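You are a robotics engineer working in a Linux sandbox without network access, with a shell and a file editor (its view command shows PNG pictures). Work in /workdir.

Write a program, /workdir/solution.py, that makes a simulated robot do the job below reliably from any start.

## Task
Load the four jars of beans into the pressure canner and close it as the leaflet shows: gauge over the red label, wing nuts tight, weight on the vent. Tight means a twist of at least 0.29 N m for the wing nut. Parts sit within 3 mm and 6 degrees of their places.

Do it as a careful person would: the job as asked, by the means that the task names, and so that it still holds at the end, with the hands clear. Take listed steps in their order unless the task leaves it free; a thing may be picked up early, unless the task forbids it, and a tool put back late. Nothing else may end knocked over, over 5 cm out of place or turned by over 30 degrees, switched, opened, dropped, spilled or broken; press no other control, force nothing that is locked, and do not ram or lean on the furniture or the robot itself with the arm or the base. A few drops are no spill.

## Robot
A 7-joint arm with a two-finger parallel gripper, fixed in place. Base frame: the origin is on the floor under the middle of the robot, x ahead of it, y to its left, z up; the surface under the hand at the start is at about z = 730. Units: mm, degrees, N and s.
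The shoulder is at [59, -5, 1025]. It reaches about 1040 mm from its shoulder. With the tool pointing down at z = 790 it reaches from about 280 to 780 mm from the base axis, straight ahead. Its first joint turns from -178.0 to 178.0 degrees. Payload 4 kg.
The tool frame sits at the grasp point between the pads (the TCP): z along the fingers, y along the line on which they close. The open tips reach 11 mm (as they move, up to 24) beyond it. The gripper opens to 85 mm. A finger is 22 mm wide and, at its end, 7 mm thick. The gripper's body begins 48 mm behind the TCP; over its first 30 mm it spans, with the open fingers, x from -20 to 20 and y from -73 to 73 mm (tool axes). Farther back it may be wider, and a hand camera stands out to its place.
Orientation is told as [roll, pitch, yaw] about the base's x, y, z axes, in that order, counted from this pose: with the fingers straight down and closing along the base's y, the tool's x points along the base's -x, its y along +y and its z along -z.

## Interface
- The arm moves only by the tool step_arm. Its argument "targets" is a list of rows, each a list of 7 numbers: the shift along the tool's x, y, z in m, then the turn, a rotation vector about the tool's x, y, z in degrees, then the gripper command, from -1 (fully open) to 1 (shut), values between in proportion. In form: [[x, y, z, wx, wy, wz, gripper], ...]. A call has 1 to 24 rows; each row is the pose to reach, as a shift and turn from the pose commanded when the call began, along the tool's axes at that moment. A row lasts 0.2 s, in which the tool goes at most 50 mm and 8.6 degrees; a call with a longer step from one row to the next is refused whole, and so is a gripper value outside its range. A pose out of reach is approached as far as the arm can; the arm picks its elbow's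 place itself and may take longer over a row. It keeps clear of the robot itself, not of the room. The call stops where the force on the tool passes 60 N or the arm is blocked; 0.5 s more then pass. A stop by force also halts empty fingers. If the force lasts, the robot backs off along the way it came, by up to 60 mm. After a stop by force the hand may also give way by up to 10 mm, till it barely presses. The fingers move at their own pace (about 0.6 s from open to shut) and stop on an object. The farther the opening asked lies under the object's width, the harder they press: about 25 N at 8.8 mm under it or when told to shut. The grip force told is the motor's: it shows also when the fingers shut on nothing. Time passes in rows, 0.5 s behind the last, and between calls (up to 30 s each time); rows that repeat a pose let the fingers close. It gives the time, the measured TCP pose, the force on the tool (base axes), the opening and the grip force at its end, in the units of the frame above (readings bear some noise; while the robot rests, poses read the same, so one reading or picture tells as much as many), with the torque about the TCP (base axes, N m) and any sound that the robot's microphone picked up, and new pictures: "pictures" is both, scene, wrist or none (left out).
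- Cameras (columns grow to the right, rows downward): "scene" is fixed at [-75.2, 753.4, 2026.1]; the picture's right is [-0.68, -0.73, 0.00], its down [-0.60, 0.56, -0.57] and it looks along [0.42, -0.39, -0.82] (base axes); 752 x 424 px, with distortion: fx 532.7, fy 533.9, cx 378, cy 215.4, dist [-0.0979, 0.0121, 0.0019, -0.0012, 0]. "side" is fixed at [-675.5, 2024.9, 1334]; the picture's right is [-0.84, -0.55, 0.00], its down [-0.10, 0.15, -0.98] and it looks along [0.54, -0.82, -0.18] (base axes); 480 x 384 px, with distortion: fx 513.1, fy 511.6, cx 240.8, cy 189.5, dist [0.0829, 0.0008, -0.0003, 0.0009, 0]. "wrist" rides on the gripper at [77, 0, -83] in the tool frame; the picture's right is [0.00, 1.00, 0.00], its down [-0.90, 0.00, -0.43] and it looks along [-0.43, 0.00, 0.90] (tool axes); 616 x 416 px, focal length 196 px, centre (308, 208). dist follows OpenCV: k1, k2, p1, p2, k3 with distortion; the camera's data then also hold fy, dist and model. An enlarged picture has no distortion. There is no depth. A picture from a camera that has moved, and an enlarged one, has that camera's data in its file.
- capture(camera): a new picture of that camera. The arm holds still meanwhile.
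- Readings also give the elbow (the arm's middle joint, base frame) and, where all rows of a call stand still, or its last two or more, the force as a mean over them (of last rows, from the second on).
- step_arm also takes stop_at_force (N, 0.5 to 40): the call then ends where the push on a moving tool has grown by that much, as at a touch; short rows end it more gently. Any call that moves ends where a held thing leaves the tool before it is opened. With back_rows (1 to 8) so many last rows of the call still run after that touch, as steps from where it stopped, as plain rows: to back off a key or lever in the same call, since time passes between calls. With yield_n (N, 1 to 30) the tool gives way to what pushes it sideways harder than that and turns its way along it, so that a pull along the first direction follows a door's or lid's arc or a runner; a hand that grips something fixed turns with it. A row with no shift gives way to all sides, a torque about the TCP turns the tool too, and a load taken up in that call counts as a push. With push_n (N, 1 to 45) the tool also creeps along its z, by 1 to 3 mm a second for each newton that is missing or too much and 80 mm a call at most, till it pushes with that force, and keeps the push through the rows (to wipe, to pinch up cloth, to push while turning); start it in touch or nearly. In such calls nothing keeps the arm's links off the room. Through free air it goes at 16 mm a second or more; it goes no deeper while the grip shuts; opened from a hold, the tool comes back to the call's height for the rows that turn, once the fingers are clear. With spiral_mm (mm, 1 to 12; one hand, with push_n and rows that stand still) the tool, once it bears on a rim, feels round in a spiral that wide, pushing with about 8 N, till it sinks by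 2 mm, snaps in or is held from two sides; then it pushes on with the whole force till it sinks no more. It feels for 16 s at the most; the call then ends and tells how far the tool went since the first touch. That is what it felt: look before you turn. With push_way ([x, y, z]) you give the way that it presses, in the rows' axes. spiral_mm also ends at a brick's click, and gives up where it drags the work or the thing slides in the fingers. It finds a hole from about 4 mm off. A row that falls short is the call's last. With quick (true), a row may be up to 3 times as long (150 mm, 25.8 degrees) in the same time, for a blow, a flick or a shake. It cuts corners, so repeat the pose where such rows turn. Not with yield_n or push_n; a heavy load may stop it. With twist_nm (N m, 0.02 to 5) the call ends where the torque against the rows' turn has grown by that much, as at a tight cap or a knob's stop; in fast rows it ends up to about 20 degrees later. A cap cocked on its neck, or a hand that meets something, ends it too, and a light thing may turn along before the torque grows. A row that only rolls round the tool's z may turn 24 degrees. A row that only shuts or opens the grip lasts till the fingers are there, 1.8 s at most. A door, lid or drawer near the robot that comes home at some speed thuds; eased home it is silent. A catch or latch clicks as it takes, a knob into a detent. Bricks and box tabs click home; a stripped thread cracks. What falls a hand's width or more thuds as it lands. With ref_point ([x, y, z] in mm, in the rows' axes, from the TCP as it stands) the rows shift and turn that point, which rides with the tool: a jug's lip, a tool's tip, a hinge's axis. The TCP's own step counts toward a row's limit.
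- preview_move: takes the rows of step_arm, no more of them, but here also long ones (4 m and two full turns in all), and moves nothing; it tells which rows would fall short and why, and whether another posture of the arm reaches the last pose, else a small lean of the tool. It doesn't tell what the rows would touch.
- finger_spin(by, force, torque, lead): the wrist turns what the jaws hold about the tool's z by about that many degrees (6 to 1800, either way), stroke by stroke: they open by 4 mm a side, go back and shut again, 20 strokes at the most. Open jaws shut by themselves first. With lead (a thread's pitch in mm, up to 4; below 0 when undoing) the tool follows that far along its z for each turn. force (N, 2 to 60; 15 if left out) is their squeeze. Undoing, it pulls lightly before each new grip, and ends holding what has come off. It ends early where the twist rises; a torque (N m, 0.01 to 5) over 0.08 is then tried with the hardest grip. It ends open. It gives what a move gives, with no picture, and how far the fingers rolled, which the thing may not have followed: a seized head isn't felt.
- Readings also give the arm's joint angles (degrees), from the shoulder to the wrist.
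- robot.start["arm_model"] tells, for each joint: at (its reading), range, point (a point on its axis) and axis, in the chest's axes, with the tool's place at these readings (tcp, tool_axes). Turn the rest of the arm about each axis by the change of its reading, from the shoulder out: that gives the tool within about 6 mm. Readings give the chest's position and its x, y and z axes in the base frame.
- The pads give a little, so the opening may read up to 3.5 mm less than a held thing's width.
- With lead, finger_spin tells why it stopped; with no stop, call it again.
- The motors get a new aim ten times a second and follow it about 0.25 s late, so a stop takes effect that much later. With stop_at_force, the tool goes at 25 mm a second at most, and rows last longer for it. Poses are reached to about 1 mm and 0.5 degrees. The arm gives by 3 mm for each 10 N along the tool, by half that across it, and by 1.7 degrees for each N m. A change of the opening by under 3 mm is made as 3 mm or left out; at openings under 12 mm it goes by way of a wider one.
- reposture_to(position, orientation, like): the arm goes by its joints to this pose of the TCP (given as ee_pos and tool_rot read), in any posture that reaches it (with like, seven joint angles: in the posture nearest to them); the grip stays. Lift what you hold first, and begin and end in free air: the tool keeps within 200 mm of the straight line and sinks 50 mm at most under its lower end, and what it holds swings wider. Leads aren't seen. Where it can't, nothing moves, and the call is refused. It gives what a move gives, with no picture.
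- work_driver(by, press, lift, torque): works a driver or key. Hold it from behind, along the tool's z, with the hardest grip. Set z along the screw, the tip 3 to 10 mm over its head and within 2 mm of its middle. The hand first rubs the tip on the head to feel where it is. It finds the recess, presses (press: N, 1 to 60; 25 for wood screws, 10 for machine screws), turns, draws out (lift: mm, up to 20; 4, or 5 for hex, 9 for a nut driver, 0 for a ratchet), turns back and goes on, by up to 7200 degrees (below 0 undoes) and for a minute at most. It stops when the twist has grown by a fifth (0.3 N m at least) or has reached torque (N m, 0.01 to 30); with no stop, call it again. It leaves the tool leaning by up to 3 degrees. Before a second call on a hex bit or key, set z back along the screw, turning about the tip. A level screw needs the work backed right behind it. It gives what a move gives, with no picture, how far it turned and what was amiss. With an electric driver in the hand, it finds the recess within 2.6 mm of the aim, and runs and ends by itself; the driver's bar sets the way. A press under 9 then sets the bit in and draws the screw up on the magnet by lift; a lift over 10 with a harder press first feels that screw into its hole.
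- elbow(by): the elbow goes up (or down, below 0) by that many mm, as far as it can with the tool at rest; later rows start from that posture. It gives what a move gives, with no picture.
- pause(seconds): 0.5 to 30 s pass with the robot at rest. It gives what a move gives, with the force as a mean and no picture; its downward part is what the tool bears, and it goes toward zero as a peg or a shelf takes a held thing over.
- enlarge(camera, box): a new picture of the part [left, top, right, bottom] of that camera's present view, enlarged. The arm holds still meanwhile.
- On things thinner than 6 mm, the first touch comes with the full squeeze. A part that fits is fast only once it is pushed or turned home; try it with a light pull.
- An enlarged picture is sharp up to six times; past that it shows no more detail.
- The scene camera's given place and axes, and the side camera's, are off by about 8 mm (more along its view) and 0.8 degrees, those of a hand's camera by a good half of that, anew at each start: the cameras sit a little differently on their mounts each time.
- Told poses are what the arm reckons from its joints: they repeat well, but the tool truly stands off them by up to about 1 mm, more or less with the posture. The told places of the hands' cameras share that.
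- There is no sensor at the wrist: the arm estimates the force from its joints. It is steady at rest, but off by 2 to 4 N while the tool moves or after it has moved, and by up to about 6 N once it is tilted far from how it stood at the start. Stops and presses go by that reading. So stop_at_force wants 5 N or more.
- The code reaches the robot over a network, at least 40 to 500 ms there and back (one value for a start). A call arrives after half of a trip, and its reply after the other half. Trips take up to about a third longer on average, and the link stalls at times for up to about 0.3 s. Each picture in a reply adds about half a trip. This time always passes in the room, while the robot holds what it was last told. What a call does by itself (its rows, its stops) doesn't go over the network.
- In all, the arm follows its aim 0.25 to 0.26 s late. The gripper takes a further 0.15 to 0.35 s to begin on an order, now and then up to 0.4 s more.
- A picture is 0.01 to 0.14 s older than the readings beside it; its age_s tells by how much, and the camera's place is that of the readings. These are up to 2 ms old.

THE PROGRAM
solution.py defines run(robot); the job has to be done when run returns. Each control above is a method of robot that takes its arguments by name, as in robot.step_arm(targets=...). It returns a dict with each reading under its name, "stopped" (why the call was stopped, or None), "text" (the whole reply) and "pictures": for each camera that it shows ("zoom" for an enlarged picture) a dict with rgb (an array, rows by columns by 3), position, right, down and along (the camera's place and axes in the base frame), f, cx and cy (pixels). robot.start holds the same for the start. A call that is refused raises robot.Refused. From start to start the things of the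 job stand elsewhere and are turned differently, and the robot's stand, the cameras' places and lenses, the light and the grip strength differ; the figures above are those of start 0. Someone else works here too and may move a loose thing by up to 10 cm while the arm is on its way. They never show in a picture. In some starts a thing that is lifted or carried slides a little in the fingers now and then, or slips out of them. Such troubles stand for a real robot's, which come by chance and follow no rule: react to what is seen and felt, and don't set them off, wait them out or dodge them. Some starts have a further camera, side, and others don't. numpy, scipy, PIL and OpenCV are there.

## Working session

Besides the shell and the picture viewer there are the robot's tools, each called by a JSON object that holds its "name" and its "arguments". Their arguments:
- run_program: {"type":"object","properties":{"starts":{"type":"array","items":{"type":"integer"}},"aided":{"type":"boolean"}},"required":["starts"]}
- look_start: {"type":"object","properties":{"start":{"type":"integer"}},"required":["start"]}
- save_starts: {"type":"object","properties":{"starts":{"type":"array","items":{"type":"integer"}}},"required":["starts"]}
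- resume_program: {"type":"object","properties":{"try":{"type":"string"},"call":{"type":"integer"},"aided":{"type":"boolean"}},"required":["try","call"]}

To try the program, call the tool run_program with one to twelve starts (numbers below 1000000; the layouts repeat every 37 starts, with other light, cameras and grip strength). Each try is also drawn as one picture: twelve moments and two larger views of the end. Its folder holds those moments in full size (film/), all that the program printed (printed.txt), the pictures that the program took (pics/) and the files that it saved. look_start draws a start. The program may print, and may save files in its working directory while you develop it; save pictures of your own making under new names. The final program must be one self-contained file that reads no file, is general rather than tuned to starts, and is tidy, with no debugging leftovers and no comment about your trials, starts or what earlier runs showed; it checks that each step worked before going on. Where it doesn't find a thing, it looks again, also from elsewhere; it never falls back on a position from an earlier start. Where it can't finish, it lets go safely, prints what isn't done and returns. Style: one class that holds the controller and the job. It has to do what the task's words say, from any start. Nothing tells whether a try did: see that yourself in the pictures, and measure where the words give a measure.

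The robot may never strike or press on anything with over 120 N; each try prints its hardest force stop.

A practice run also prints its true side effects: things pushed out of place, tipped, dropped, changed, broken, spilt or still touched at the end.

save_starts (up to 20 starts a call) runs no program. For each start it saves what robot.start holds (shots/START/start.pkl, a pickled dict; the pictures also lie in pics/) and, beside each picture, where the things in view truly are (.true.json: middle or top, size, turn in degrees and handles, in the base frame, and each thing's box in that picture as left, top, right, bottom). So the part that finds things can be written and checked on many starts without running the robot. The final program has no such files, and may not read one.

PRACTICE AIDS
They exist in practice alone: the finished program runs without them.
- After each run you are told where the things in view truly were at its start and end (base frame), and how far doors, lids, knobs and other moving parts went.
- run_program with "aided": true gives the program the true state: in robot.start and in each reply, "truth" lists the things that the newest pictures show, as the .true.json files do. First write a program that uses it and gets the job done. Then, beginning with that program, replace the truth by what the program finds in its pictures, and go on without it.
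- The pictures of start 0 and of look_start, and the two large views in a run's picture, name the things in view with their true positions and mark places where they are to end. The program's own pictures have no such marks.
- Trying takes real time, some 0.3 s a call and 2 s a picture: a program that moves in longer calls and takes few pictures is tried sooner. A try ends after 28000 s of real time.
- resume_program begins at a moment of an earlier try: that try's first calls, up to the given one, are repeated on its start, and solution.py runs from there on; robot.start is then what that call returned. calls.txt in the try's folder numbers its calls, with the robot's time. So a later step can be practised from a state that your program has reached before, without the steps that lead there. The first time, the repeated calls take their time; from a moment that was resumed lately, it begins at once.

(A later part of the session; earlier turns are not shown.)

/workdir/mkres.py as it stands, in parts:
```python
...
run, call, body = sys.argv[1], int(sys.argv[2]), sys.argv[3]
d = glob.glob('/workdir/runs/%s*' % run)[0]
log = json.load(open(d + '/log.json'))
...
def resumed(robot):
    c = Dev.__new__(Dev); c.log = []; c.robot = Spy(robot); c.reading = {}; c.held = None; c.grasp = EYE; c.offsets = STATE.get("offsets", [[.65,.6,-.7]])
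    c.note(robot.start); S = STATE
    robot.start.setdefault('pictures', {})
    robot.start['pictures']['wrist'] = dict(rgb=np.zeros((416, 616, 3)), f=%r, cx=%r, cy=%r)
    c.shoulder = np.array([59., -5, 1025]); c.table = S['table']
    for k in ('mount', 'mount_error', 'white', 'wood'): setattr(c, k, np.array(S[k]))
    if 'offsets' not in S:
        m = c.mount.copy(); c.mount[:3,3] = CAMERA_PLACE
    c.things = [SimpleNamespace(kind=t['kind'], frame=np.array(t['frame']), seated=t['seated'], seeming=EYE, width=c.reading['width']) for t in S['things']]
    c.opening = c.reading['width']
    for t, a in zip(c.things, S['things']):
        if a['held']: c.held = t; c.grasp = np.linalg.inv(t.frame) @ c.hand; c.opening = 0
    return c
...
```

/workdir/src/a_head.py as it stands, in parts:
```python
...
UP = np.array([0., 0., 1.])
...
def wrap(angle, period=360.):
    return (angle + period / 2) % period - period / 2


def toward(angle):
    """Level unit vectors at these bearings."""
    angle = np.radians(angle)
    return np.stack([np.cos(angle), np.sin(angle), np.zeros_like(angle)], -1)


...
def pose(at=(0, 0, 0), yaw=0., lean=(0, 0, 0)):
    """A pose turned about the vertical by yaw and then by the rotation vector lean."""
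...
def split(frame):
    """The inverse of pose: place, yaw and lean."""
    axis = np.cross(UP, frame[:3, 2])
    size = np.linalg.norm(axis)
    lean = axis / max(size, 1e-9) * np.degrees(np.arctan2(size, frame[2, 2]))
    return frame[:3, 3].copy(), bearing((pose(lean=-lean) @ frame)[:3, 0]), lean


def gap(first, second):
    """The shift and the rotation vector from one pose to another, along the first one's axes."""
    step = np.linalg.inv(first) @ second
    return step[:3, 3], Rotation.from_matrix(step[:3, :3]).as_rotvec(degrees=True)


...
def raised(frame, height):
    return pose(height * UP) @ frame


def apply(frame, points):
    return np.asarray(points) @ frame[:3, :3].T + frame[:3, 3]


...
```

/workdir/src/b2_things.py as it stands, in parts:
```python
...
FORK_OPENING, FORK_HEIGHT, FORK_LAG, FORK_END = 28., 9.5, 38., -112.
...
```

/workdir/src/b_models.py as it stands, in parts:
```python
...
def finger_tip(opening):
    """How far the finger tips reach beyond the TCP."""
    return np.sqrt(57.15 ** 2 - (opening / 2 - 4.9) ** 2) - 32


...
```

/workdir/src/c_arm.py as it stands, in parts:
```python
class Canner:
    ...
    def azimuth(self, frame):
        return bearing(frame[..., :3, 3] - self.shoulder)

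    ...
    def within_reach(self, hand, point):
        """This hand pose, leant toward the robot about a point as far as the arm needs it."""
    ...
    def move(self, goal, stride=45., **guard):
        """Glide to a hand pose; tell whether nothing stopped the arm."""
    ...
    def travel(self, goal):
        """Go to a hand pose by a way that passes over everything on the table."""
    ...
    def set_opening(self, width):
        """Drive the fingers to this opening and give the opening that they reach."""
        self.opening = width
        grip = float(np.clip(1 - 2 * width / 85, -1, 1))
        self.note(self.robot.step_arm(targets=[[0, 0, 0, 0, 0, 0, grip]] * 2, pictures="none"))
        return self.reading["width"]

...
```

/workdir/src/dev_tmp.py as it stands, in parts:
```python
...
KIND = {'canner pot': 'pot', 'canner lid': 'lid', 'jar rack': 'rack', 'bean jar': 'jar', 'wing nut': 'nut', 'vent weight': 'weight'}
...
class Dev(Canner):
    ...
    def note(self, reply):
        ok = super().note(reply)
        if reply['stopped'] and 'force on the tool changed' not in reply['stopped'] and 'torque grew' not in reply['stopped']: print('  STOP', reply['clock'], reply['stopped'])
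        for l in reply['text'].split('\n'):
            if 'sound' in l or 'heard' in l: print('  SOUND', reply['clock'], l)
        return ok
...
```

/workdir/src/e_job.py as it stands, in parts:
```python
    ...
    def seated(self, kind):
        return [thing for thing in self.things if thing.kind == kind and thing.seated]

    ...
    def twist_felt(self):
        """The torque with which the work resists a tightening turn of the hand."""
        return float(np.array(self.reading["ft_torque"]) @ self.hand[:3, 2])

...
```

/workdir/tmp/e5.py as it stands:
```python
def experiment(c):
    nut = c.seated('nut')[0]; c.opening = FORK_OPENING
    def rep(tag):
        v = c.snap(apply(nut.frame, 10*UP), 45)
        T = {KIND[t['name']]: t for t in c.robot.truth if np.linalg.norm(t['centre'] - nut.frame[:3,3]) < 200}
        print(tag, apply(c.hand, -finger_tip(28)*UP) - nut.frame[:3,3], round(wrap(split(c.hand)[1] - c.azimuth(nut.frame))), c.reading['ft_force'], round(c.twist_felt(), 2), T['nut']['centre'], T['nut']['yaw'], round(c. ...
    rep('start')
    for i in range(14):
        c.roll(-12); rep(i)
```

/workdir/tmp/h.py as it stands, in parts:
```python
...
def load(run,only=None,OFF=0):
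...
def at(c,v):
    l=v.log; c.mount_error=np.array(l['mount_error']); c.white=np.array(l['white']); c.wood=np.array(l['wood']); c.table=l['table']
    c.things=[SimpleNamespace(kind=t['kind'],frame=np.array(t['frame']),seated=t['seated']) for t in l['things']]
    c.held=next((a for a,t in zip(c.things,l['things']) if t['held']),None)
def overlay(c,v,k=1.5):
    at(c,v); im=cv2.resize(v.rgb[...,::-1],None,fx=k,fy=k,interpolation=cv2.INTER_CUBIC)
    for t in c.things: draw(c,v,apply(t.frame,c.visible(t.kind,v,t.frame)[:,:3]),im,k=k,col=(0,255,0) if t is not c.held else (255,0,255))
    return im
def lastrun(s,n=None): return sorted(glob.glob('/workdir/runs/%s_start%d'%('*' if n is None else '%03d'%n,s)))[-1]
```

View /workdir/tmp/a.png

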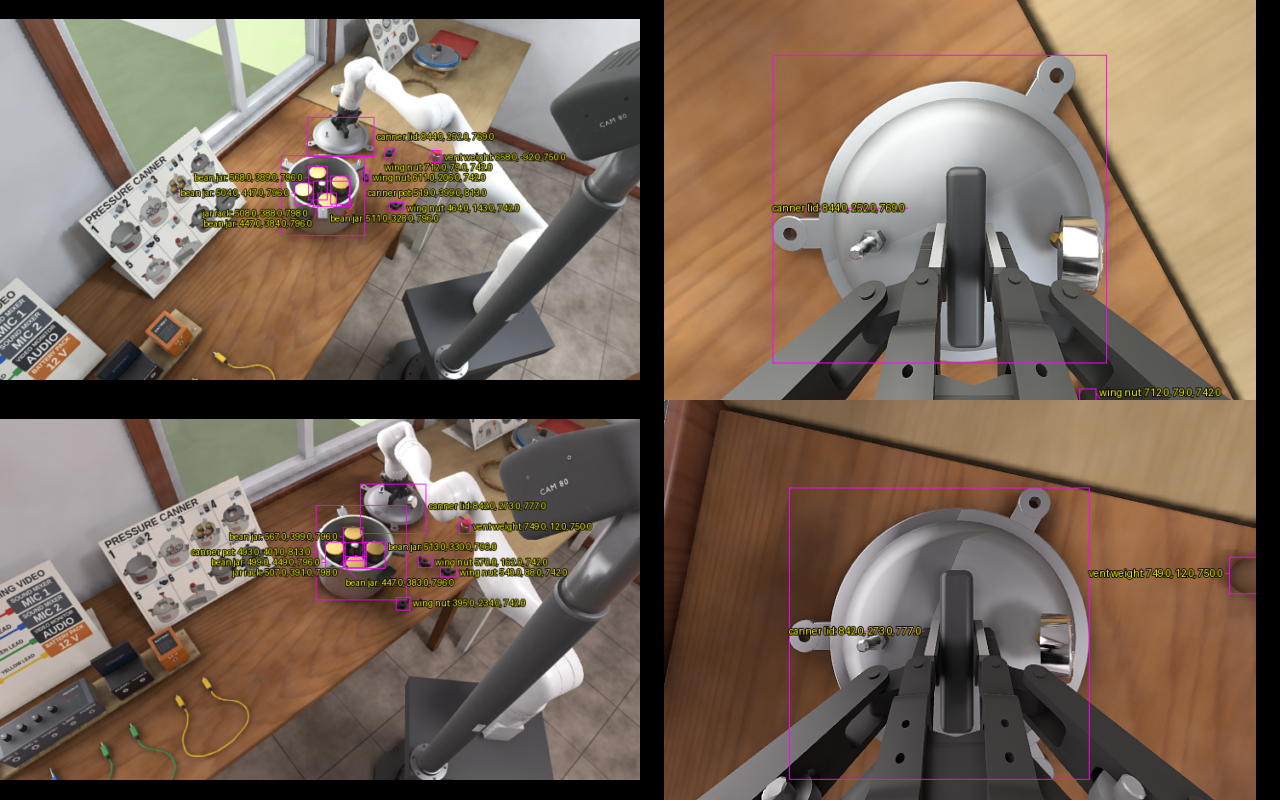

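```bash
cd /workdir && sed -i "s|d = glob.glob('/workdir/runs/%s\*' % run)\[0\]|d = sorted(glob.glob('/workdir/runs/%s*' % run), key=len)[0]|; s|c.shoulder = np.array(\[59., -5, 1025\])|c.shoulder = np.array([60., 0, 1025])|" mkres.py && python3 mkres.py 027_start1 416 tmp/e5.py
```

```text
1234 solution.py
```

{"name": "resume_program", "arguments": {"try": "027_start1", "call": 418, "aided": true}}

```text
start 1: the program ran to its end; ended at 776 s after 29 calls; force stops 0; side effects: cn nut0 is still touched; picture: runs/030_start1/film.png
truly, at the start (base frame, mm): canner pot middle [505.0, 535.0, 813.0], turned -45.0 degrees; jar rack middle [297.0, 764.0, 792.0], turned -66.0 degrees; bean jar middle [145.0, 615.0, 782.0], turned 44.0 degrees; bean jar middle [240.0, 536.0, 782.0], turned -84.0 degrees; bean jar middle [413.0, 357.0, 782.0], turned 55.0 degrees; bean jar middle [327.0, 428.0, 782.0], turned -140.0 degrees; canner lid middle [738.0, 349.0, 768.0], turned -46.0 degrees; vent weight middle [660.0, 126.0, 750.0], turned -31.0 degrees; wing nut middle [478.0, 263.0, 742.0], turned -59.0 degrees; wing nut middle [560.0, 283.0, 742.0], turned -6.0 degrees; wing nut middle [613.0, 227.0, 742.0], turned 0.0 degrees
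truly, at the end (base frame, mm): canner pot middle [505.0, 535.0, 813.0], turned -45.0 degrees; canner lid middle [504.0, 535.0, 906.0], turned -45.0 degrees; vent weight middle [660.0, 126.0, 750.0], turned -31.0 degrees; wing nut middle [586.0, 617.0, 895.0], turned -132.0 degrees; wing nut middle [560.0, 283.0, 742.0], turned -6.0 degrees; wing nut middle [613.0, 227.0, 742.0], turned 0.0 degrees; leaflet middle [485.0, 947.0, 863.0], turned -40.0 degrees
DONE 775.7
```

```bash
cd /workdir && cat runs/030*/dev.txt | cut -c1-200; python3 -c "
import cv2,numpy as np,glob,os
F=sorted(glob.glob('runs/030*/pics/*.png'),key=lambda f:int(os.path.basename(f).split('_')[0]))[-15:]
ims=[cv2.resize(cv2.imread(f),(370,250),interpolation=cv2.INTER_AREA) for f in F]
cv2.imwrite('tmp/a.png',np.vstack([np.hstack(ims[i:i+5]) for i in (0,5,10)]))"
```

```text
   1 start [-0.1 -0.1  8.8] 106 [-1.9, -1.0, 2.2] 0.2 [586.0, 617.0, 895.0] -25.0 27.9 None
   3 0 [-0.1 -1.1  8.7] 94 [-1.5, 0.4, 1.0] 0.14 [586.0, 617.0, 895.0] -25.0 27.9 None
   5 1 [-0.2 -1.2  9.5] 82 [-1.2, -1.1, 0.8] 0.14 [586.0, 617.0, 895.0] -25.0 27.9 None
   7 2 [-1.5  0.1  9.5] 70 [0.6, 1.0, 0.3] 0.12 [586.0, 617.0, 895.0] -25.0 28.3 None
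   9 3 [-1.5  0.  10.5] 58 [0.1, 0.4, -0.5] 0.18 [586.0, 617.0, 895.0] -38.0 28.3 None
  11 4 [-1.  -1.  10.2] 46 [2.0, 0.3, 2.3] 0.15 [586.0, 617.0, 895.0] -53.0 28.9 None
  13 5 [-1.1 -1.8 10.1] 34 [2.1, 2.0, 2.4] 0.12 [586.0, 617.0, 895.0] -67.0 28.3 None
  15 6 [-1.8 -2.2  8.9] 22 [1.8, 0.5, 2.3] 0.14 [586.0, 617.0, 895.0] -82.0 28.3 None
  17 7 [-2.6 -1.3  9.2] 9 [2.3, -1.4, 3.2] 0.1 [586.0, 617.0, 895.0] -92.0 28.3 None
  19 8 [-2.7 -0.7 10.3] -2 [0.4, -2.2, 0.2] 0.06 [586.0, 617.0, 895.0] -106.0 27.9 None
  21 9 [-1.7 -0.8  9.5] -14 [1.0, -2.2, 3.7] 0.21 [586.0, 617.0, 895.0] -109.0 28.3 None
  23 10 [-3.2 -0.3  8.6] -27 [0.5, -1.4, 1.7] 0.05 [586.0, 617.0, 895.0] -124.0 28.3 None
  25 11 [-2.  -0.2  9.7] -38 [1.3, -1.6, -0.6] 0.15 [586.0, 617.0, 895.0] -128.0 28.3 None
  27 12 [ 0.2 -2.1 10.1] -50 [3.9, -2.6, 0.3] 0.18 [586.0, 617.0, 895.0] -130.0 28.3 None
  29 13 [ 2.4 -3.9 10.1] -62 [6.0, -3.8, 2.0] 0.15 [586.0, 617.0, 895.0] -132.0 28.9 None
DONE
```

View /workdir/tmp/a.png

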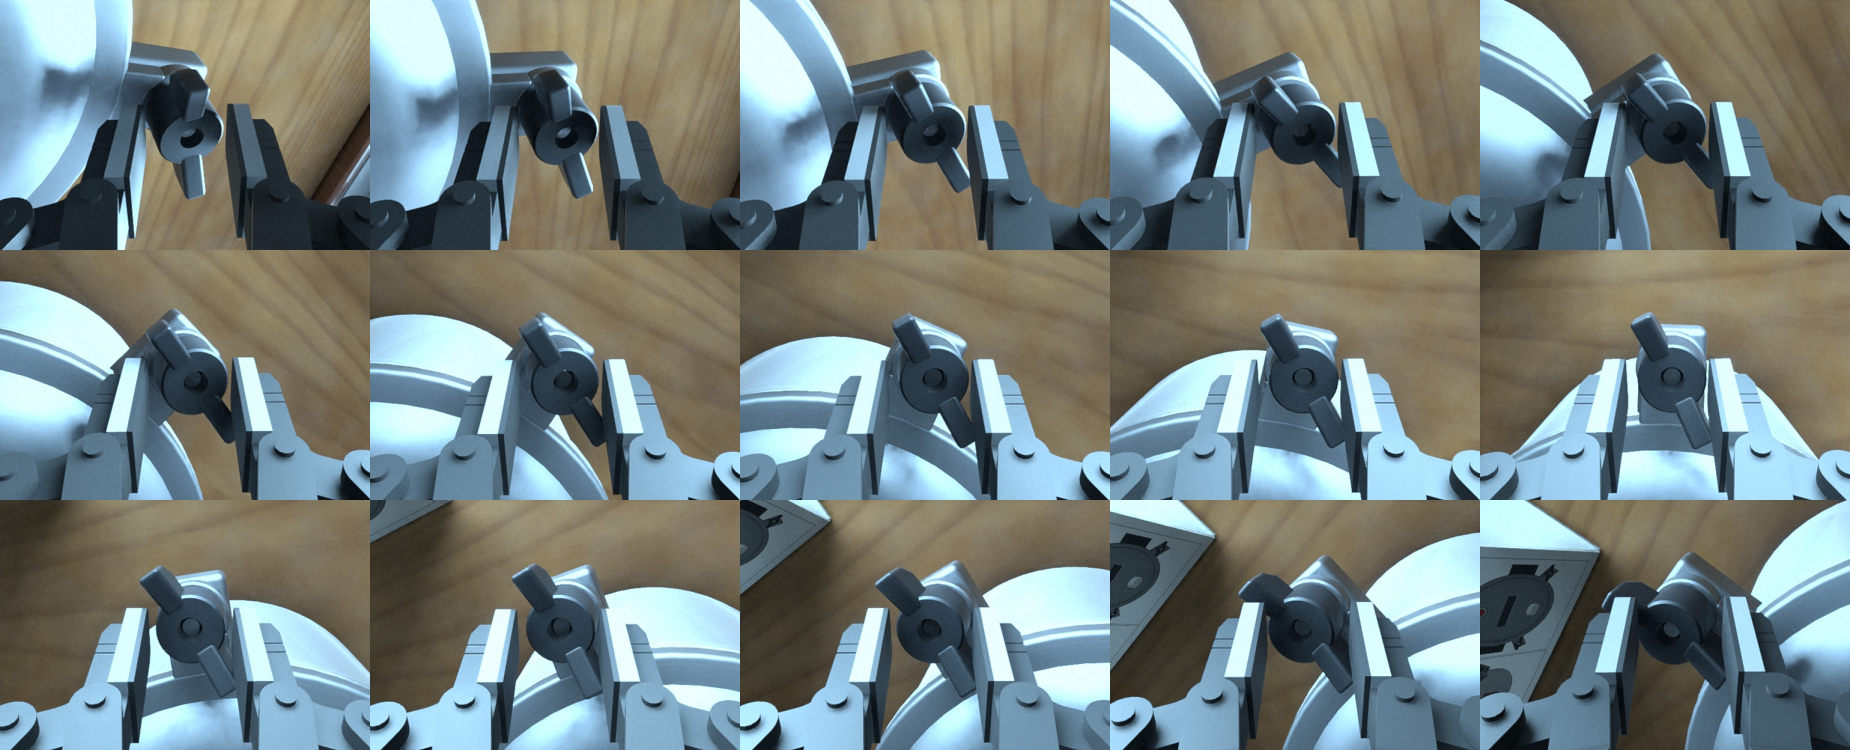

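```bash
cd /workdir && cat > tmp/e6.py <<'E'
def experiment(c):
    nut = c.seated('nut')[0]; c.opening = FORK_OPENING
    az = c.azimuth(nut.frame); L = finger_tip(28); base = nut.frame[:3, 3]
    def fork(side, h, lean=20.5, out=0.): return pose(base + h * UP + out * toward(az), az + side, lean * toward(az - 90)) @ pose(L * UP)
    def rep(tag):
        c.robot.capture(camera='wrist')
        T = {KIND[t['name']]: t for t in c.robot.truth if np.linalg.norm(t['centre'] - nut.frame[:3,3]) < 200}
        print(tag, (apply(c.hand, -L*UP) - base) @ pose(yaw=az)[:3,:3], round(wrap(split(c.hand)[1] - az)), np.array(c.reading['ft_force']) @ pose(yaw=az)[:3,:3], round(c.twist_felt(), 2), T['nut']['centre'], round(wrap(T['nut']['yaw'] - az, 180)), round(c.reading['width'],1), (c.reading['stopped'] or '')[18:50])
    c.move(fork(100, 9.5)); c.move(fork(100, -2), 2, stop_at_force=6); rep('touch'); c.move(fork(100, 9.5))
    c.move(fork(-25, 9.5)); rep('turned')
    for s in (-25, 0, 25):
        c.move(fork(s, 9.5)); c.move(fork(s, -2), 2, stop_at_force=6); rep('touch'); c.move(fork(s, 9.5))
    for h in (9.5, 8, 6.5, 5):
        c.move(fork(-15, 9.5)); c.move(fork(-15, h)); rep('h %s' % h)
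        for s in range(-34, -60, -6):
            c.move(fork(s, h)); rep('')
            if c.twist_felt() > .45 or np.linalg.norm(c.reading['ft_force']) > 11: break
E
python3 mkres.py 027_start1 416 tmp/e6.py
```

```text
1242 solution.py
```

{"name": "resume_program", "arguments": {"try": "027_start1", "call": 418, "aided": true}}

```text
start 1: the program ran to its end; ended at 823 s after 71 calls; force stops 0; side effects: cn nut0 is still touched; picture: runs/031_start1/film.png
truly, at the start (base frame, mm): canner pot middle [505.0, 535.0, 813.0], turned -45.0 degrees; jar rack middle [297.0, 764.0, 792.0], turned -66.0 degrees; bean jar middle [145.0, 615.0, 782.0], turned 44.0 degrees; bean jar middle [240.0, 536.0, 782.0], turned -84.0 degrees; bean jar middle [413.0, 357.0, 782.0], turned 55.0 degrees; bean jar middle [327.0, 428.0, 782.0], turned -140.0 degrees; canner lid middle [738.0, 349.0, 768.0], turned -46.0 degrees; vent weight middle [660.0, 126.0, 750.0], turned -31.0 degrees; wing nut middle [478.0, 263.0, 742.0], turned -59.0 degrees; wing nut middle [560.0, 283.0, 742.0], turned -6.0 degrees; wing nut middle [613.0, 227.0, 742.0], turned 0.0 degrees
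truly, at the end (base frame, mm): canner pot middle [505.0, 536.0, 813.0], turned -44.0 degrees; canner lid middle [504.0, 536.0, 906.0], turned -44.0 degrees; vent weight middle [660.0, 126.0, 750.0], turned -31.0 degrees; wing nut middle [586.0, 618.0, 895.0], turned -144.0 degrees; wing nut middle [560.0, 283.0, 742.0], turned -6.0 degrees; wing nut middle [613.0, 227.0, 742.0], turned 0.0 degrees; leaflet middle [485.0, 947.0, 863.0], turned -40.0 degrees
DONE 822.4
```

```bash
cd /workdir && cat runs/031*/dev.txt | cut -c1-160
```

```text
   3 touch [ 1.3 -0.4  2.4] 100 [0.3 1.3 6.3] 0.15 [586.0, 617.0, 895.0] -75 28.9 
   7 turned [ 0.   0.1 10.3] -25 [-0.3 -2.6  1.2] 0.13 [586.0, 617.0, 895.0] 7 28.3 
  10 touch [ 0.1 -1.2  0.7] -25 [ 0.1 -0.4  4.4] 0.18 [586.0, 617.0, 895.0] 5 27.9 
  14 touch [-0.1  0.3 -2.9] 0 [-0.4  0.5  2.5] 0.24 [586.0, 617.0, 895.0] 3 27.9 
  18 touch [0.5 0.  1. ] 25 [-0.5 -2.1  4.7] 0.16 [586.0, 617.0, 895.0] 3 28.3 
  22 h 9.5 [-0.6  0.4  8. ] -15 [-1.4 -1.2  0.1] 0.05 [586.0, 617.0, 895.0] 2 27.9 
  24  [ 0.6 -0.6 10.1] -34 [-1.2 -2.   0.2] 0.13 [586.0, 617.0, 895.0] 1 28.3 
  26  [ 0.8 -2.3  9.7] -40 [-1.  -3.5  0.5] 0.2 [586.0, 617.0, 895.0] 1 28.3 
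  28  [ 0.1 -3.1 10. ] -46 [ 2.  -4.8  0.9] 0.18 [586.0, 617.0, 895.0] -1 28.9 
  30  [ 0.2 -4.3 10.1] -52 [ 3.  -8.6  1.3] 0.28 [586.0, 617.0, 895.0] -3 28.9 
  32  [ 0.3 -0.1 10.4] -58 [ 2.5 -9.8  3.7] 0.3 [581.0, 622.0, 895.0] -2 28.9 
  35 h 8 [-0.1  3.1  9.7] -15 [-0.5  4.2  1. ] 0.08 [581.0, 622.0, 895.0] -2 28.3 
  37  [0.5 2.2 8.7] -34 [-0.8  4.7  3.2] 0.08 [581.0, 622.0, 895.0] -2 29.3 
  39  [0.4 0.8 9.2] -40 [-1.3  5.4  3.4] 0.15 [581.0, 622.0, 895.0] -2 29.3 
  41  [ 0.3 -0.1  9.7] -46 [-1.2  5.3  4.4] 0.1 [581.0, 622.0, 895.0] -2 29.3 
  43  [ 0.1 -0.1  9.4] -52 [-0.5  5.8  5.4] 0.07 [581.0, 622.0, 895.0] -2 29.3 
  45  [-0.4 -0.3  9.5] -58 [-5.   6.3  7.9] 0.23 [581.0, 622.0, 895.0] -5 28.9 
  48 h 6.5 [0.7 1.9 5.2] -15 [6.6 7.2 2.2] 0.09 [581.0, 622.0, 895.0] -5 30.4 
  50  [-2.7 -0.   4.8] -34 [0.7 7.7 1.5] 0.22 [585.0, 619.0, 895.0] -7 29.6 
  52  [ 0.3 -1.8  5.9] -40 [0.1 6.8 1. ] 0.06 [586.0, 619.0, 895.0] -7 29.6 
  54  [-0.4 -0.6  6.1] -46 [1.2 4.4 1. ] 0.1 [586.0, 619.0, 895.0] -7 29.3 
  56  [-0.6 -0.2  5.7] -52 [-3.8  5.2  1.2] 0.32 [586.0, 619.0, 895.0] -9 30.8 
  58  [-1.1  0.5  5.4] -57 [-3.4  5.4  1.5] 0.45 [586.0, 618.0, 895.0] -14 31.5 
  59   STOP 815.1 stopped in row 6: the held thing left the tool; the commanded pose is now the measured one
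  61 h 5 [-0.9 -0.9  4.5] -15 [-0.7 -0.1  1.1] 0.29 [586.0, 618.0, 895.0] -14 28.3 
  63  [ 0.7 -0.   6. ] -34 [-1.   0.1  1.4] 0.1 [586.0, 618.0, 895.0] -14 28.3 
  65  [-0.3 -0.   4.2] -40 [-1.1 -0.8  1.7] 0.08 [586.0, 618.0, 895.0] -14 28.3 
  67  [ 0.4 -0.4  5.2] -46 [-1.7  0.4  1.5] 0.12 [586.0, 618.0, 895.0] -14 28.3 
  69  [ 0.2 -0.4  4.8] -52 [ 0.5 -1.4  1. ] 0.09 [586.0, 618.0, 895.0] -14 28.9 
  71  [-0.4  0.2  4.6] -58 [ 1.9 -3.4  1.1] 0.26 [586.0, 618.0, 895.0] -14 31.5 
DONE
```

```bash
cd /workdir && cat > tmp/e7.py <<'E'
def experiment(c):
    c.set_opening(40); c.move(raised(c.hand, 60)); rng = np.random.default_rng(0); out = []
    for r in (780, 560):
        c.travel(c.within_reach(pose(c.shoulder + r * toward(20.) - 70 * UP, 40.), c.shoulder + r * toward(20.) - 70 * UP))
        c.note(c.robot.step_arm(targets=[[0,0,.001,0,0,0,0]], pictures='none'))
        cmd = c.hand.copy(); h0 = cmd.copy()
        for i in range(60):
            goal = pose(rng.uniform(-1, 1, 3) * (12 if i < 20 else 3 if i < 40 else 0) + (0 if i < 40 else (i % 2) * 6 * UP)) @ h0
            sh = gap(cmd, goal)[0]
            rows = [[*map(float, sh * k / 1000 * [1, -1, -1]), 0, 0, 0, 0] for k in (.3, .7, 1)]
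            c.note(c.robot.step_arm(targets=rows, pictures='none'))
            out.append([r, *(goal - cmd)[:3, 3], *(c.hand - goal)[:3, 3], *gap(goal, c.hand)[1]]); cmd = goal
    np.save('e.npy', out)
E
python3 mkres.py 027_start1 416 tmp/e7.py
```

```text
1238 solution.py
```

{"name": "resume_program", "arguments": {"try": "027_start1", "call": 418}}

```text
start 1: the program ran to its end; ended at 935 s after 133 calls; force stops 0; side effects: none; picture: runs/032_start1/film.png
truly, at the start (base frame, mm): canner pot middle [505.0, 535.0, 813.0], turned -45.0 degrees; jar rack middle [297.0, 764.0, 792.0], turned -66.0 degrees; bean jar middle [145.0, 615.0, 782.0], turned 44.0 degrees; bean jar middle [240.0, 536.0, 782.0], turned -84.0 degrees; bean jar middle [413.0, 357.0, 782.0], turned 55.0 degrees; bean jar middle [327.0, 428.0, 782.0], turned -140.0 degrees; canner lid middle [738.0, 349.0, 768.0], turned -46.0 degrees; vent weight middle [660.0, 126.0, 750.0], turned -31.0 degrees; wing nut middle [478.0, 263.0, 742.0], turned -59.0 degrees; wing nut middle [560.0, 283.0, 742.0], turned -6.0 degrees; wing nut middle [613.0, 227.0, 742.0], turned 0.0 degrees
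truly, at the end (base frame, mm): canner pot middle [505.0, 535.0, 813.0], turned -45.0 degrees; canner lid middle [504.0, 535.0, 906.0], turned -45.0 degrees; vent weight middle [660.0, 126.0, 750.0], turned -31.0 degrees; wing nut middle [586.0, 617.0, 895.0], turned -25.0 degrees; wing nut middle [560.0, 283.0, 742.0], turned -6.0 degrees; wing nut middle [613.0, 227.0, 742.0], turned 0.0 degrees
DONE 934.8
```

```bash
cd /workdir && python3 -c "
import numpy as np,glob
np.set_printoptions(precision=2,suppress=True,linewidth=200)
A=np.load(glob.glob('runs/032*/e.npy')[0])
for k in range(6):
    a=A[20*k:20*k+20]; e=a[:,4:7]; print(a[0,0],'mean',e.mean(0),'sd',e.std(0),'sd diff',np.diff(e,axis=0).std(0),'rot',a[:,7:].std(0),'corr step',[round(np.corrcoef(e[:,i],a[:,1+i]+1e-6*np.random.randn(20))[0,1],2) for i in range(3)])
print(A[100:112,1:])"
```

```text
780.0 mean [ 0.63  0.24 -0.27] sd [0.45 0.39 0.49] sd diff [0.68 0.57 0.82] rot [0.09 0.09 0.04] corr step [np.float64(0.19), np.float64(-0.2), np.float64(0.05)]
780.0 mean [0.66 0.41 0.14] sd [0.26 0.38 0.57] sd diff [0.39 0.28 0.57] rot [0.   0.05 0.01] corr step [np.float64(-0.1), np.float64(-0.2), np.float64(-0.28)]
780.0 mean [ 0.73 -0.02 -0.33] sd [0.24 0.27 0.36] sd diff [0.37 0.38 0.51] rot [0.   0.04 0.  ] corr step [np.float64(-0.41), np.float64(0.07), np.float64(-0.36)]
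560.0 mean [-0.02  0.59 -0.  ] sd [0.24 0.37 0.28] sd diff [0.33 0.65 0.46] rot [0.04 0.04 0.02] corr step [np.float64(0.29), np.float64(0.15), np.float64(0.36)]
560.0 mean [0.03 0.55 0.07] sd [0.28 0.27 0.3 ] sd diff [0.43 0.36 0.43] rot [0.   0.02 0.02] corr step [np.float64(-0.26), np.float64(0.27), np.float64(0.21)]
560.0 mean [ 0.28  0.4  -0.01] sd [0.11 0.26 0.33] sd diff [0.14 0.23 0.47] rot [0. 0. 0.] corr step [np.float64(0.17), np.float64(-0.43), np.float64(0.43)]
[[-2.6  -1.1  -1.94  0.2   0.9   0.5  -0.   -0.   -0.  ]
 [ 0.    0.    6.    0.3   0.9   0.2  -0.   -0.   -0.  ]
 [ 0.    0.   -6.    0.3   0.8   0.3  -0.   -0.   -0.  ]
 [ 0.    0.    6.    0.3   0.7   0.4  -0.   -0.   -0.  ]
 [ 0.    0.   -6.    0.3   0.4  -0.2  -0.   -0.   -0.  ]
 [ 0.    0.    6.    0.4   0.4   0.1  -0.   -0.   -0.  ]
 [ 0.    0.   -6.    0.4   0.3  -0.8  -0.   -0.   -0.  ]
 [ 0.    0.    6.    0.5   0.4   0.4  -0.   -0.   -0.  ]
 [ 0.    0.   -6.    0.2   0.4  -0.3  -0.   -0.   -0.  ]
 [ 0.    0.    6.    0.3   0.1   0.   -0.   -0.   -0.  ]
 [ 0.    0.   -6.    0.3   0.4   0.2  -0.   -0.   -0.  ]
 [ 0.    0.    6.    0.3   0.3   0.2  -0.   -0.   -0.  ]]
```

```bash
cd /workdir && for s in 3 4; do grep -E "ear|post|seat nut|placed nut" runs/027_start$s/dev.txt | tail -8 | cut -c1-140; done; grep -h " post " runs/02[67]*/dev.txt | awk '{printf "%s ",$3}'; echo; grep -h "seat rack\|placed rack" runs/027*/dev.txt | cut -c1-130; grep -h tight runs/02[67]*/dev.txt | cut -c1-110; cd tmp; cat > t8.py <<'E'
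from h import *
ims=[]
for s in (3,4):
    c,V,T=load(lastrun(s,27),lambda l:l['tag'].startswith('close_up aim_at_post'))
    for v in V:
        at(c,v); ims.append(cv2.resize(v.rgb[...,::-1],(462,312),interpolation=cv2.INTER_AREA))
for s,n in ((7,82),(11,84)):
    c,V,T=load(lastrun(s,27),lambda l:l['call']==n); ims.append(cv2.resize(overlay(c,V[0],1),(462,312),interpolation=cv2.INTER_AREA))
for s,n in ((9,110),(10,56)):
    c,V,T=load(lastrun(s,27),lambda l:l['call']<=n and l['call']>n-8); ims.append(cv2.resize(overlay(c,V[-1],1),(462,312),interpolation=cv2.INTER_AREA))
cv2.imwrite('a.png',np.vstack([np.hstack(ims[i:i+4]) for i in (0,4,8)]))
E
python3 t8.py
```

```text
 594 post 0.69 [-1.   0.6  0. ]
 600 seat nut 0 [-0.4 -0.4  4. ] [-0.2  2.  -1. ] [0.5, 2.5, 0.6]
 607 seat nut 1 [0.4 0.1 4.1] [-0.1  0.2  0. ] [1.2, 2.1, -1.7]
 614 seat nut 2 [-0.8  0.4  5.2] [-0.1  0.1  0. ] [0.4, 1.5, -1.5]
 620 seat nut 3 [ 1.1 -0.1 -0.8] [ 0.3 -0.1  0.3] [-1.2, 0.5, 3.7]
 625 placed nut (array([-0. ,  0.1,  0. ]), array([0. , 0. , 0.8]), 'true[ 1.3 -0.7 -1.1] tilt 0/0')
 773 ear2 [0. 0. 0.]
 773 post 0.71 [-1.1 -0.1  0. ]
 555 post 0.73 [-0.1  0.8  0. ]
 561 seat nut 0 [-0.1  0.7  3.2] [-0.   0.2  0.3] [-0.4, -0.1, 0.6]
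 568 seat nut 1 [-0.1  0.5  3.2] [-0.3 -0.1  0.3] [0.4, 0.9, 0.8]
 575 seat nut 2 [-0.3 -1.1  4.6] [-0.3 -0.1  0.3] [0.1, 0.7, 1.7]
 582 seat nut 3 [ 0.1  1.7 -1.9] [-0.   0.2 -0.3] [-1.5, -2.6, 3.8]
 587 placed nut (array([-0. , -0.4,  0. ]), array([0. , 0. , 0.8]), 'true[-1.6 -0.  -0.8] tilt 0/0')
 721 ear2 [ 0. -0.  0.]
 721 post 0.62 [-0.6  0.3  0. ]
0.32 0.71 0.76 0.67 0.47 0.6 0.56 0.75 0.67 0.55 0.68 0.7 0.7 0.31 0.62 0.69 0.71 0.66 0.6 0.73 0.62 0.7 0.74 0.57 0.63 
  74 seat rack 0 [ 0.3 -0.4 -0.2] [ 0.1  0.1 -0.1] [0.4, -1.1, 4.6]
  79 placed rack (array([-0.4, -0.6,  0. ]), array([ 0. ,  0. , -0.1]), 'true[-0.5 -1.3  0.5] tilt 0/0')
  79 seat rack 0 [1.  0.6 0.5] [ 0.1 -0.4 -0.1] [1.6, -0.2, 3.8]
  84 placed rack None
  90 seat rack 0 [0.5 0.5 0.3] [ 0.1 -0.2  0. ] [-1.7, 1.6, 0.8]
  95 placed rack (array([0.3, 0.2, 0. ]), array([ 0.,  0., -0.]), 'true[ 0.6 -1.3 -0.1] tilt 0/0')
  99 seat rack 0 [0.6 0.9 0.4] [ 0.3 -0.2  0.1] [-0.5, 0.3, 1.9]
 104 placed rack (array([0.8, 1.2, 0. ]), array([0. , 0. , 0.2]), 'true[ 1.  -0.2 -0.1] tilt 0/0')
  74 seat rack 0 [-0.2  0.1 -0.6] [ 0.1 -0.1  0. ] [2.1, 0.2, 4.2]
  79 placed rack (array([1. , 0.8, 0. ]), array([0. , 0. , 0.8]), 'true[-1.9 -0.4  0.2] tilt 0/0')
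  89 seat rack 0 [0.2 0.7 0.7] [ 0.3 -0.2 -0.1] [1.5, -2.1, 7.2]
  94 placed rack (array([-0. ,  0.9,  0. ]), array([ 0. ,  0. , -0.1]), 'true[ 1.5  1.5 -0.2] tilt 0/0')
  77 seat rack 0 [ 0.3  0.9 -0.1] [ 0.1 -0.1 -0.2] [0.0, -0.7, 1.9]
  82 placed rack None
  79 seat rack 0 [0.3 0.9 0.6] [ 0.2  0.  -0.2] [1.2, 1.2, 4.0]
  84 placed rack (array([-0.4,  0.2,  0. ]), array([ 0. ,  0. , -0.1]), 'true[-0.1  0.3  0.1] tilt 0/0')
  75 seat rack 0 [ 0.8  0.6 -0.2] [ 0.1 -0.1  0.4] [-1.6, 0.4, 2.6]
  80 placed rack (array([0.7, 0.4, 0. ]), array([0. , 0. , 0.4]), 'true[ 0.9  1.8 -0.3] tilt 0/0')
 399 tight [ 0.1  0.5  0.6 -0.2 -0.1  0.6  0.3  0.8  0.9] 0.15011619394726386 [-1.7, -0.7, 3.9]
 544 tight [0.  0.  0.7 0.7] 0.10014468195880291 [1.4, -0.2, 0.0]
 691 tight [0.  0.5 0.3 0.7 0.5 0.5 0.9 0.9] 0.11943189596876658 [1.9, -1.7, 1.2]
 407 tight [0.3 0.8 0.  0.  0.1 0.6 0.9] -0.0817853048064261 [1.0, -1.1, -0.1]
 549 tight [0.1 0.2 0.5 0.6 0.7] 0.009789010810845902 [0.7, 1.0, -0.3]
 694 tight [0.2 0.5 0.7 0.7] -0.006713030128966266 [1.4, 2.3, 0.8]
FAILED a wing nut did not come tight
 395 tight [0.7 0.4 0.  0.2 0.7] 0.04991807053690206 [-0.7, -2.5, 1.8]
 534 tight [0.5 0.6 0.4 0.7] 0.0798696766716277 [-0.9, -1.4, -0.2]
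 675 tight [-0.   0.7  0.8] 0.08004250784405542 [0.9, -1.5, 0.6]
 428 tight [0.4 0.6 0.6] 0.13483941725391763 [0.9, -0.2, -0.2]
 568 tight [-0.   0.4  0.6  1. ] 0.08078154634024316 [1.3, 1.7, -1.0]
 729 tight [0.7] -0.04492206452956961 [0.9, -2.5, -0.7]
 392 tight [0.8] 0.00168379339658409 [0.5, 0.1, 1.0]
 533 tight [0.8] -0.03517371235480539 [0.8, 1.3, 1.0]
 697 tight [0.1 0.3 0.4 0.5 0.6 0.6] -0.07992498290109906 [2.0, -1.4, 0.4]
 402 tight [0.5 0.4 0.2 0.8] 0.2151375922747139 [2.3, -0.5, -1.8]
 542 tight [-0.1 -0.1  0.7  0.6] 0.18166422059705284 [0.1, -0.4, -1.3]
 681 tight [-0.1  0.6  0.8] 0.1397739734658807 [0.6, -0.3, -1.9]
```

View /workdir/tmp/a.png

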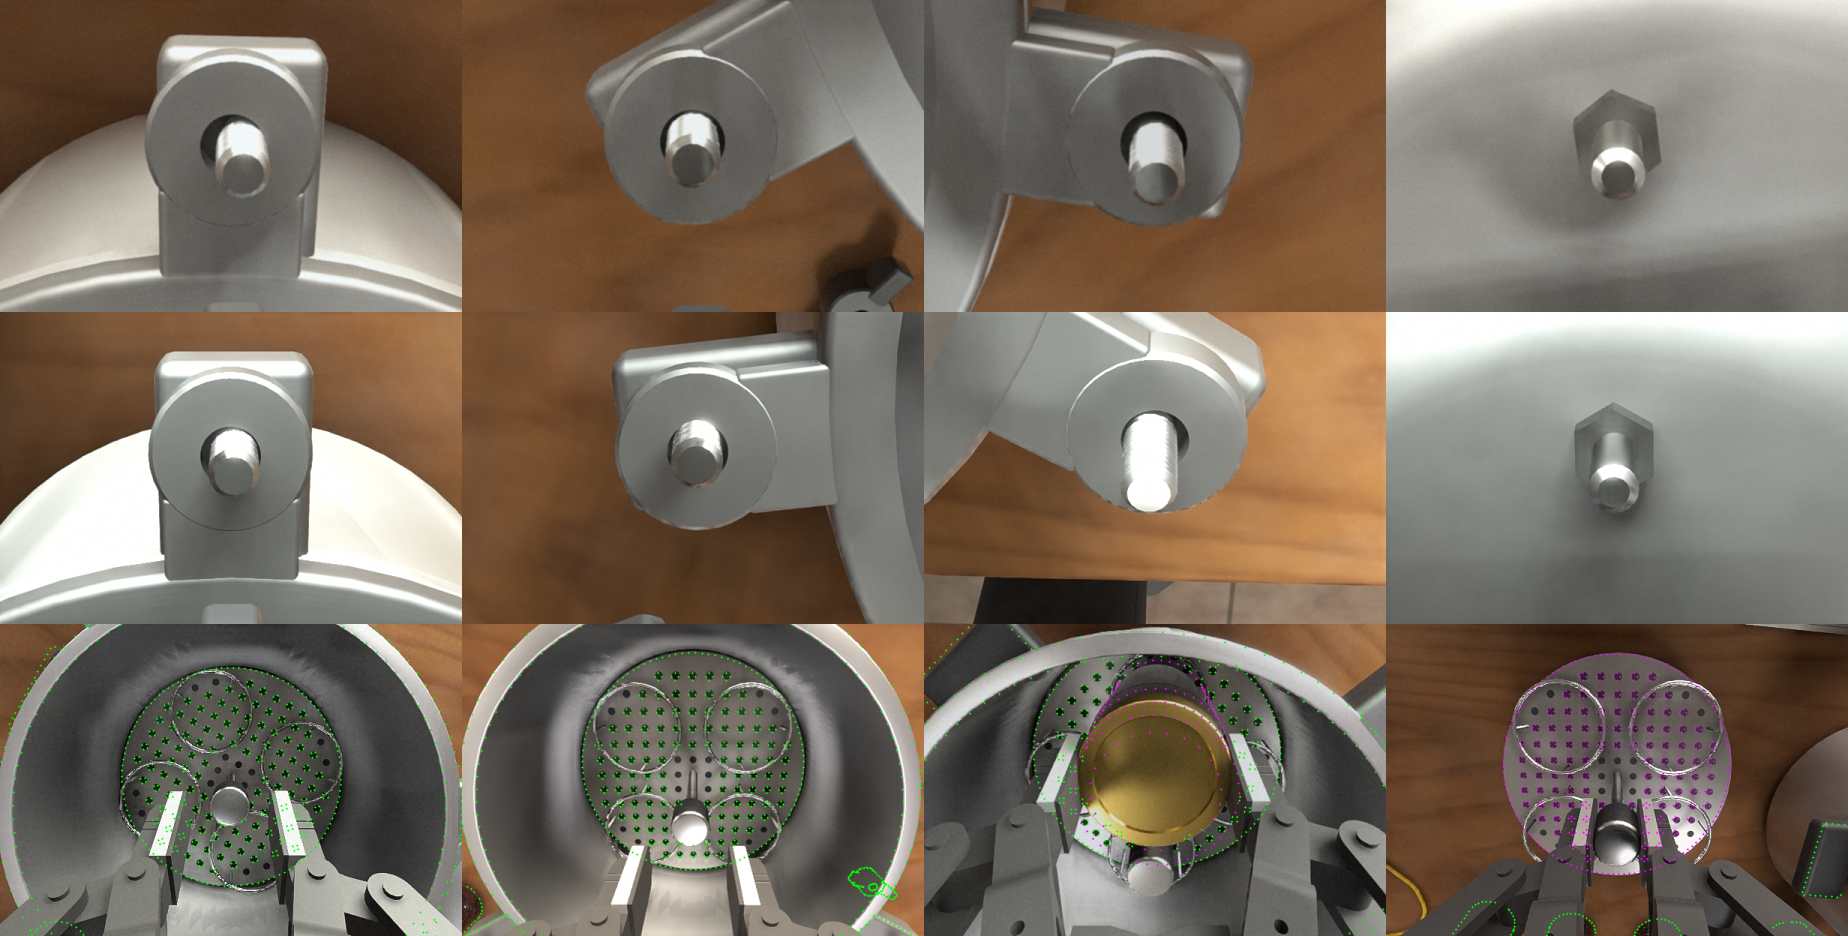

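```bash
cd /workdir && python3 - <<'E'
import glob,re,numpy as np
num=lambda s:[float(x) for x in re.findall(r'-?\d+\.?\d*(?:e-?\d+)?',s.replace('float64',''))]
for d in sorted(glob.glob('runs/02[67]_*')):
    out=[]
    for l in open(d+'/dev.txt'):
        if l[5:].startswith(('plan nut','plan weight')): p=num(l[10:]); yaw=p[1]; lean=np.array(p[2:4]); pitch=lean@[-np.sin(np.radians(yaw)),np.cos(np.radians(yaw))]
        if l[5:].startswith(('seat nut','seat weight')):
            q=num(l[10:]); c,s=np.cos(np.radians(yaw)),np.sin(np.radians(yaw))
            if q[3]<1.8: out.append('%s%d p%3.0f x%5.1f y%5.1f z%5.1f'%(l[10],q[0],pitch,c*q[1]+s*q[2],-s*q[1]+c*q[2],q[3]))
    if out: print(d[9:].ljust(8),' | '.join(out))
E
```

```text
start0   n0 p  4 x -0.3 y  0.8 z -0.8 | n1 p  0 x  0.3 y  0.2 z -0.4 | n0 p  8 x  0.2 y -0.0 z -0.1 | w0 p  0 x  0.4 y  0.7 z  0.6
start5   n1 p-16 x -1.2 y  0.7 z -0.7 | n0 p  0 x  0.0 y -0.3 z -0.4 | n1 p -8 x -0.1 y  0.5 z  0.1 | w0 p -8 x  0.7 y  0.2 z -0.6
start1   n1 p-24 x -0.8 y  0.6 z  1.2
start11  n0 p -4 x  0.0 y -0.0 z  0.1 | n0 p  0 x  0.1 y  0.2 z -0.1 | n0 p -4 x -0.6 y  0.0 z -0.6 | w0 p  0 x  0.5 y  0.4 z -0.8
start3   n0 p  0 x -0.5 y -0.6 z -0.5 | n0 p  0 x -0.7 y  0.1 z -1.6 | n3 p  4 x -1.1 y -0.3 z -0.8 | w0 p  0 x -0.2 y  0.2 z -0.1
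start4   n0 p -4 x  0.1 y -0.1 z -0.8 | n0 p -4 x -0.4 y -0.4 z -0.4 | n3 p 16 x -1.7 y  0.1 z -1.9 | w0 p  0 x -0.3 y -0.2 z -1.7
start7   n0 p -4 x -0.4 y -0.4 z -0.8 | n0 p-16 x -0.1 y -0.4 z -0.5 | n0 p-20 x -0.7 y -0.3 z -0.0 | w0 p  0 x  0.1 y  0.1 z  0.1
```

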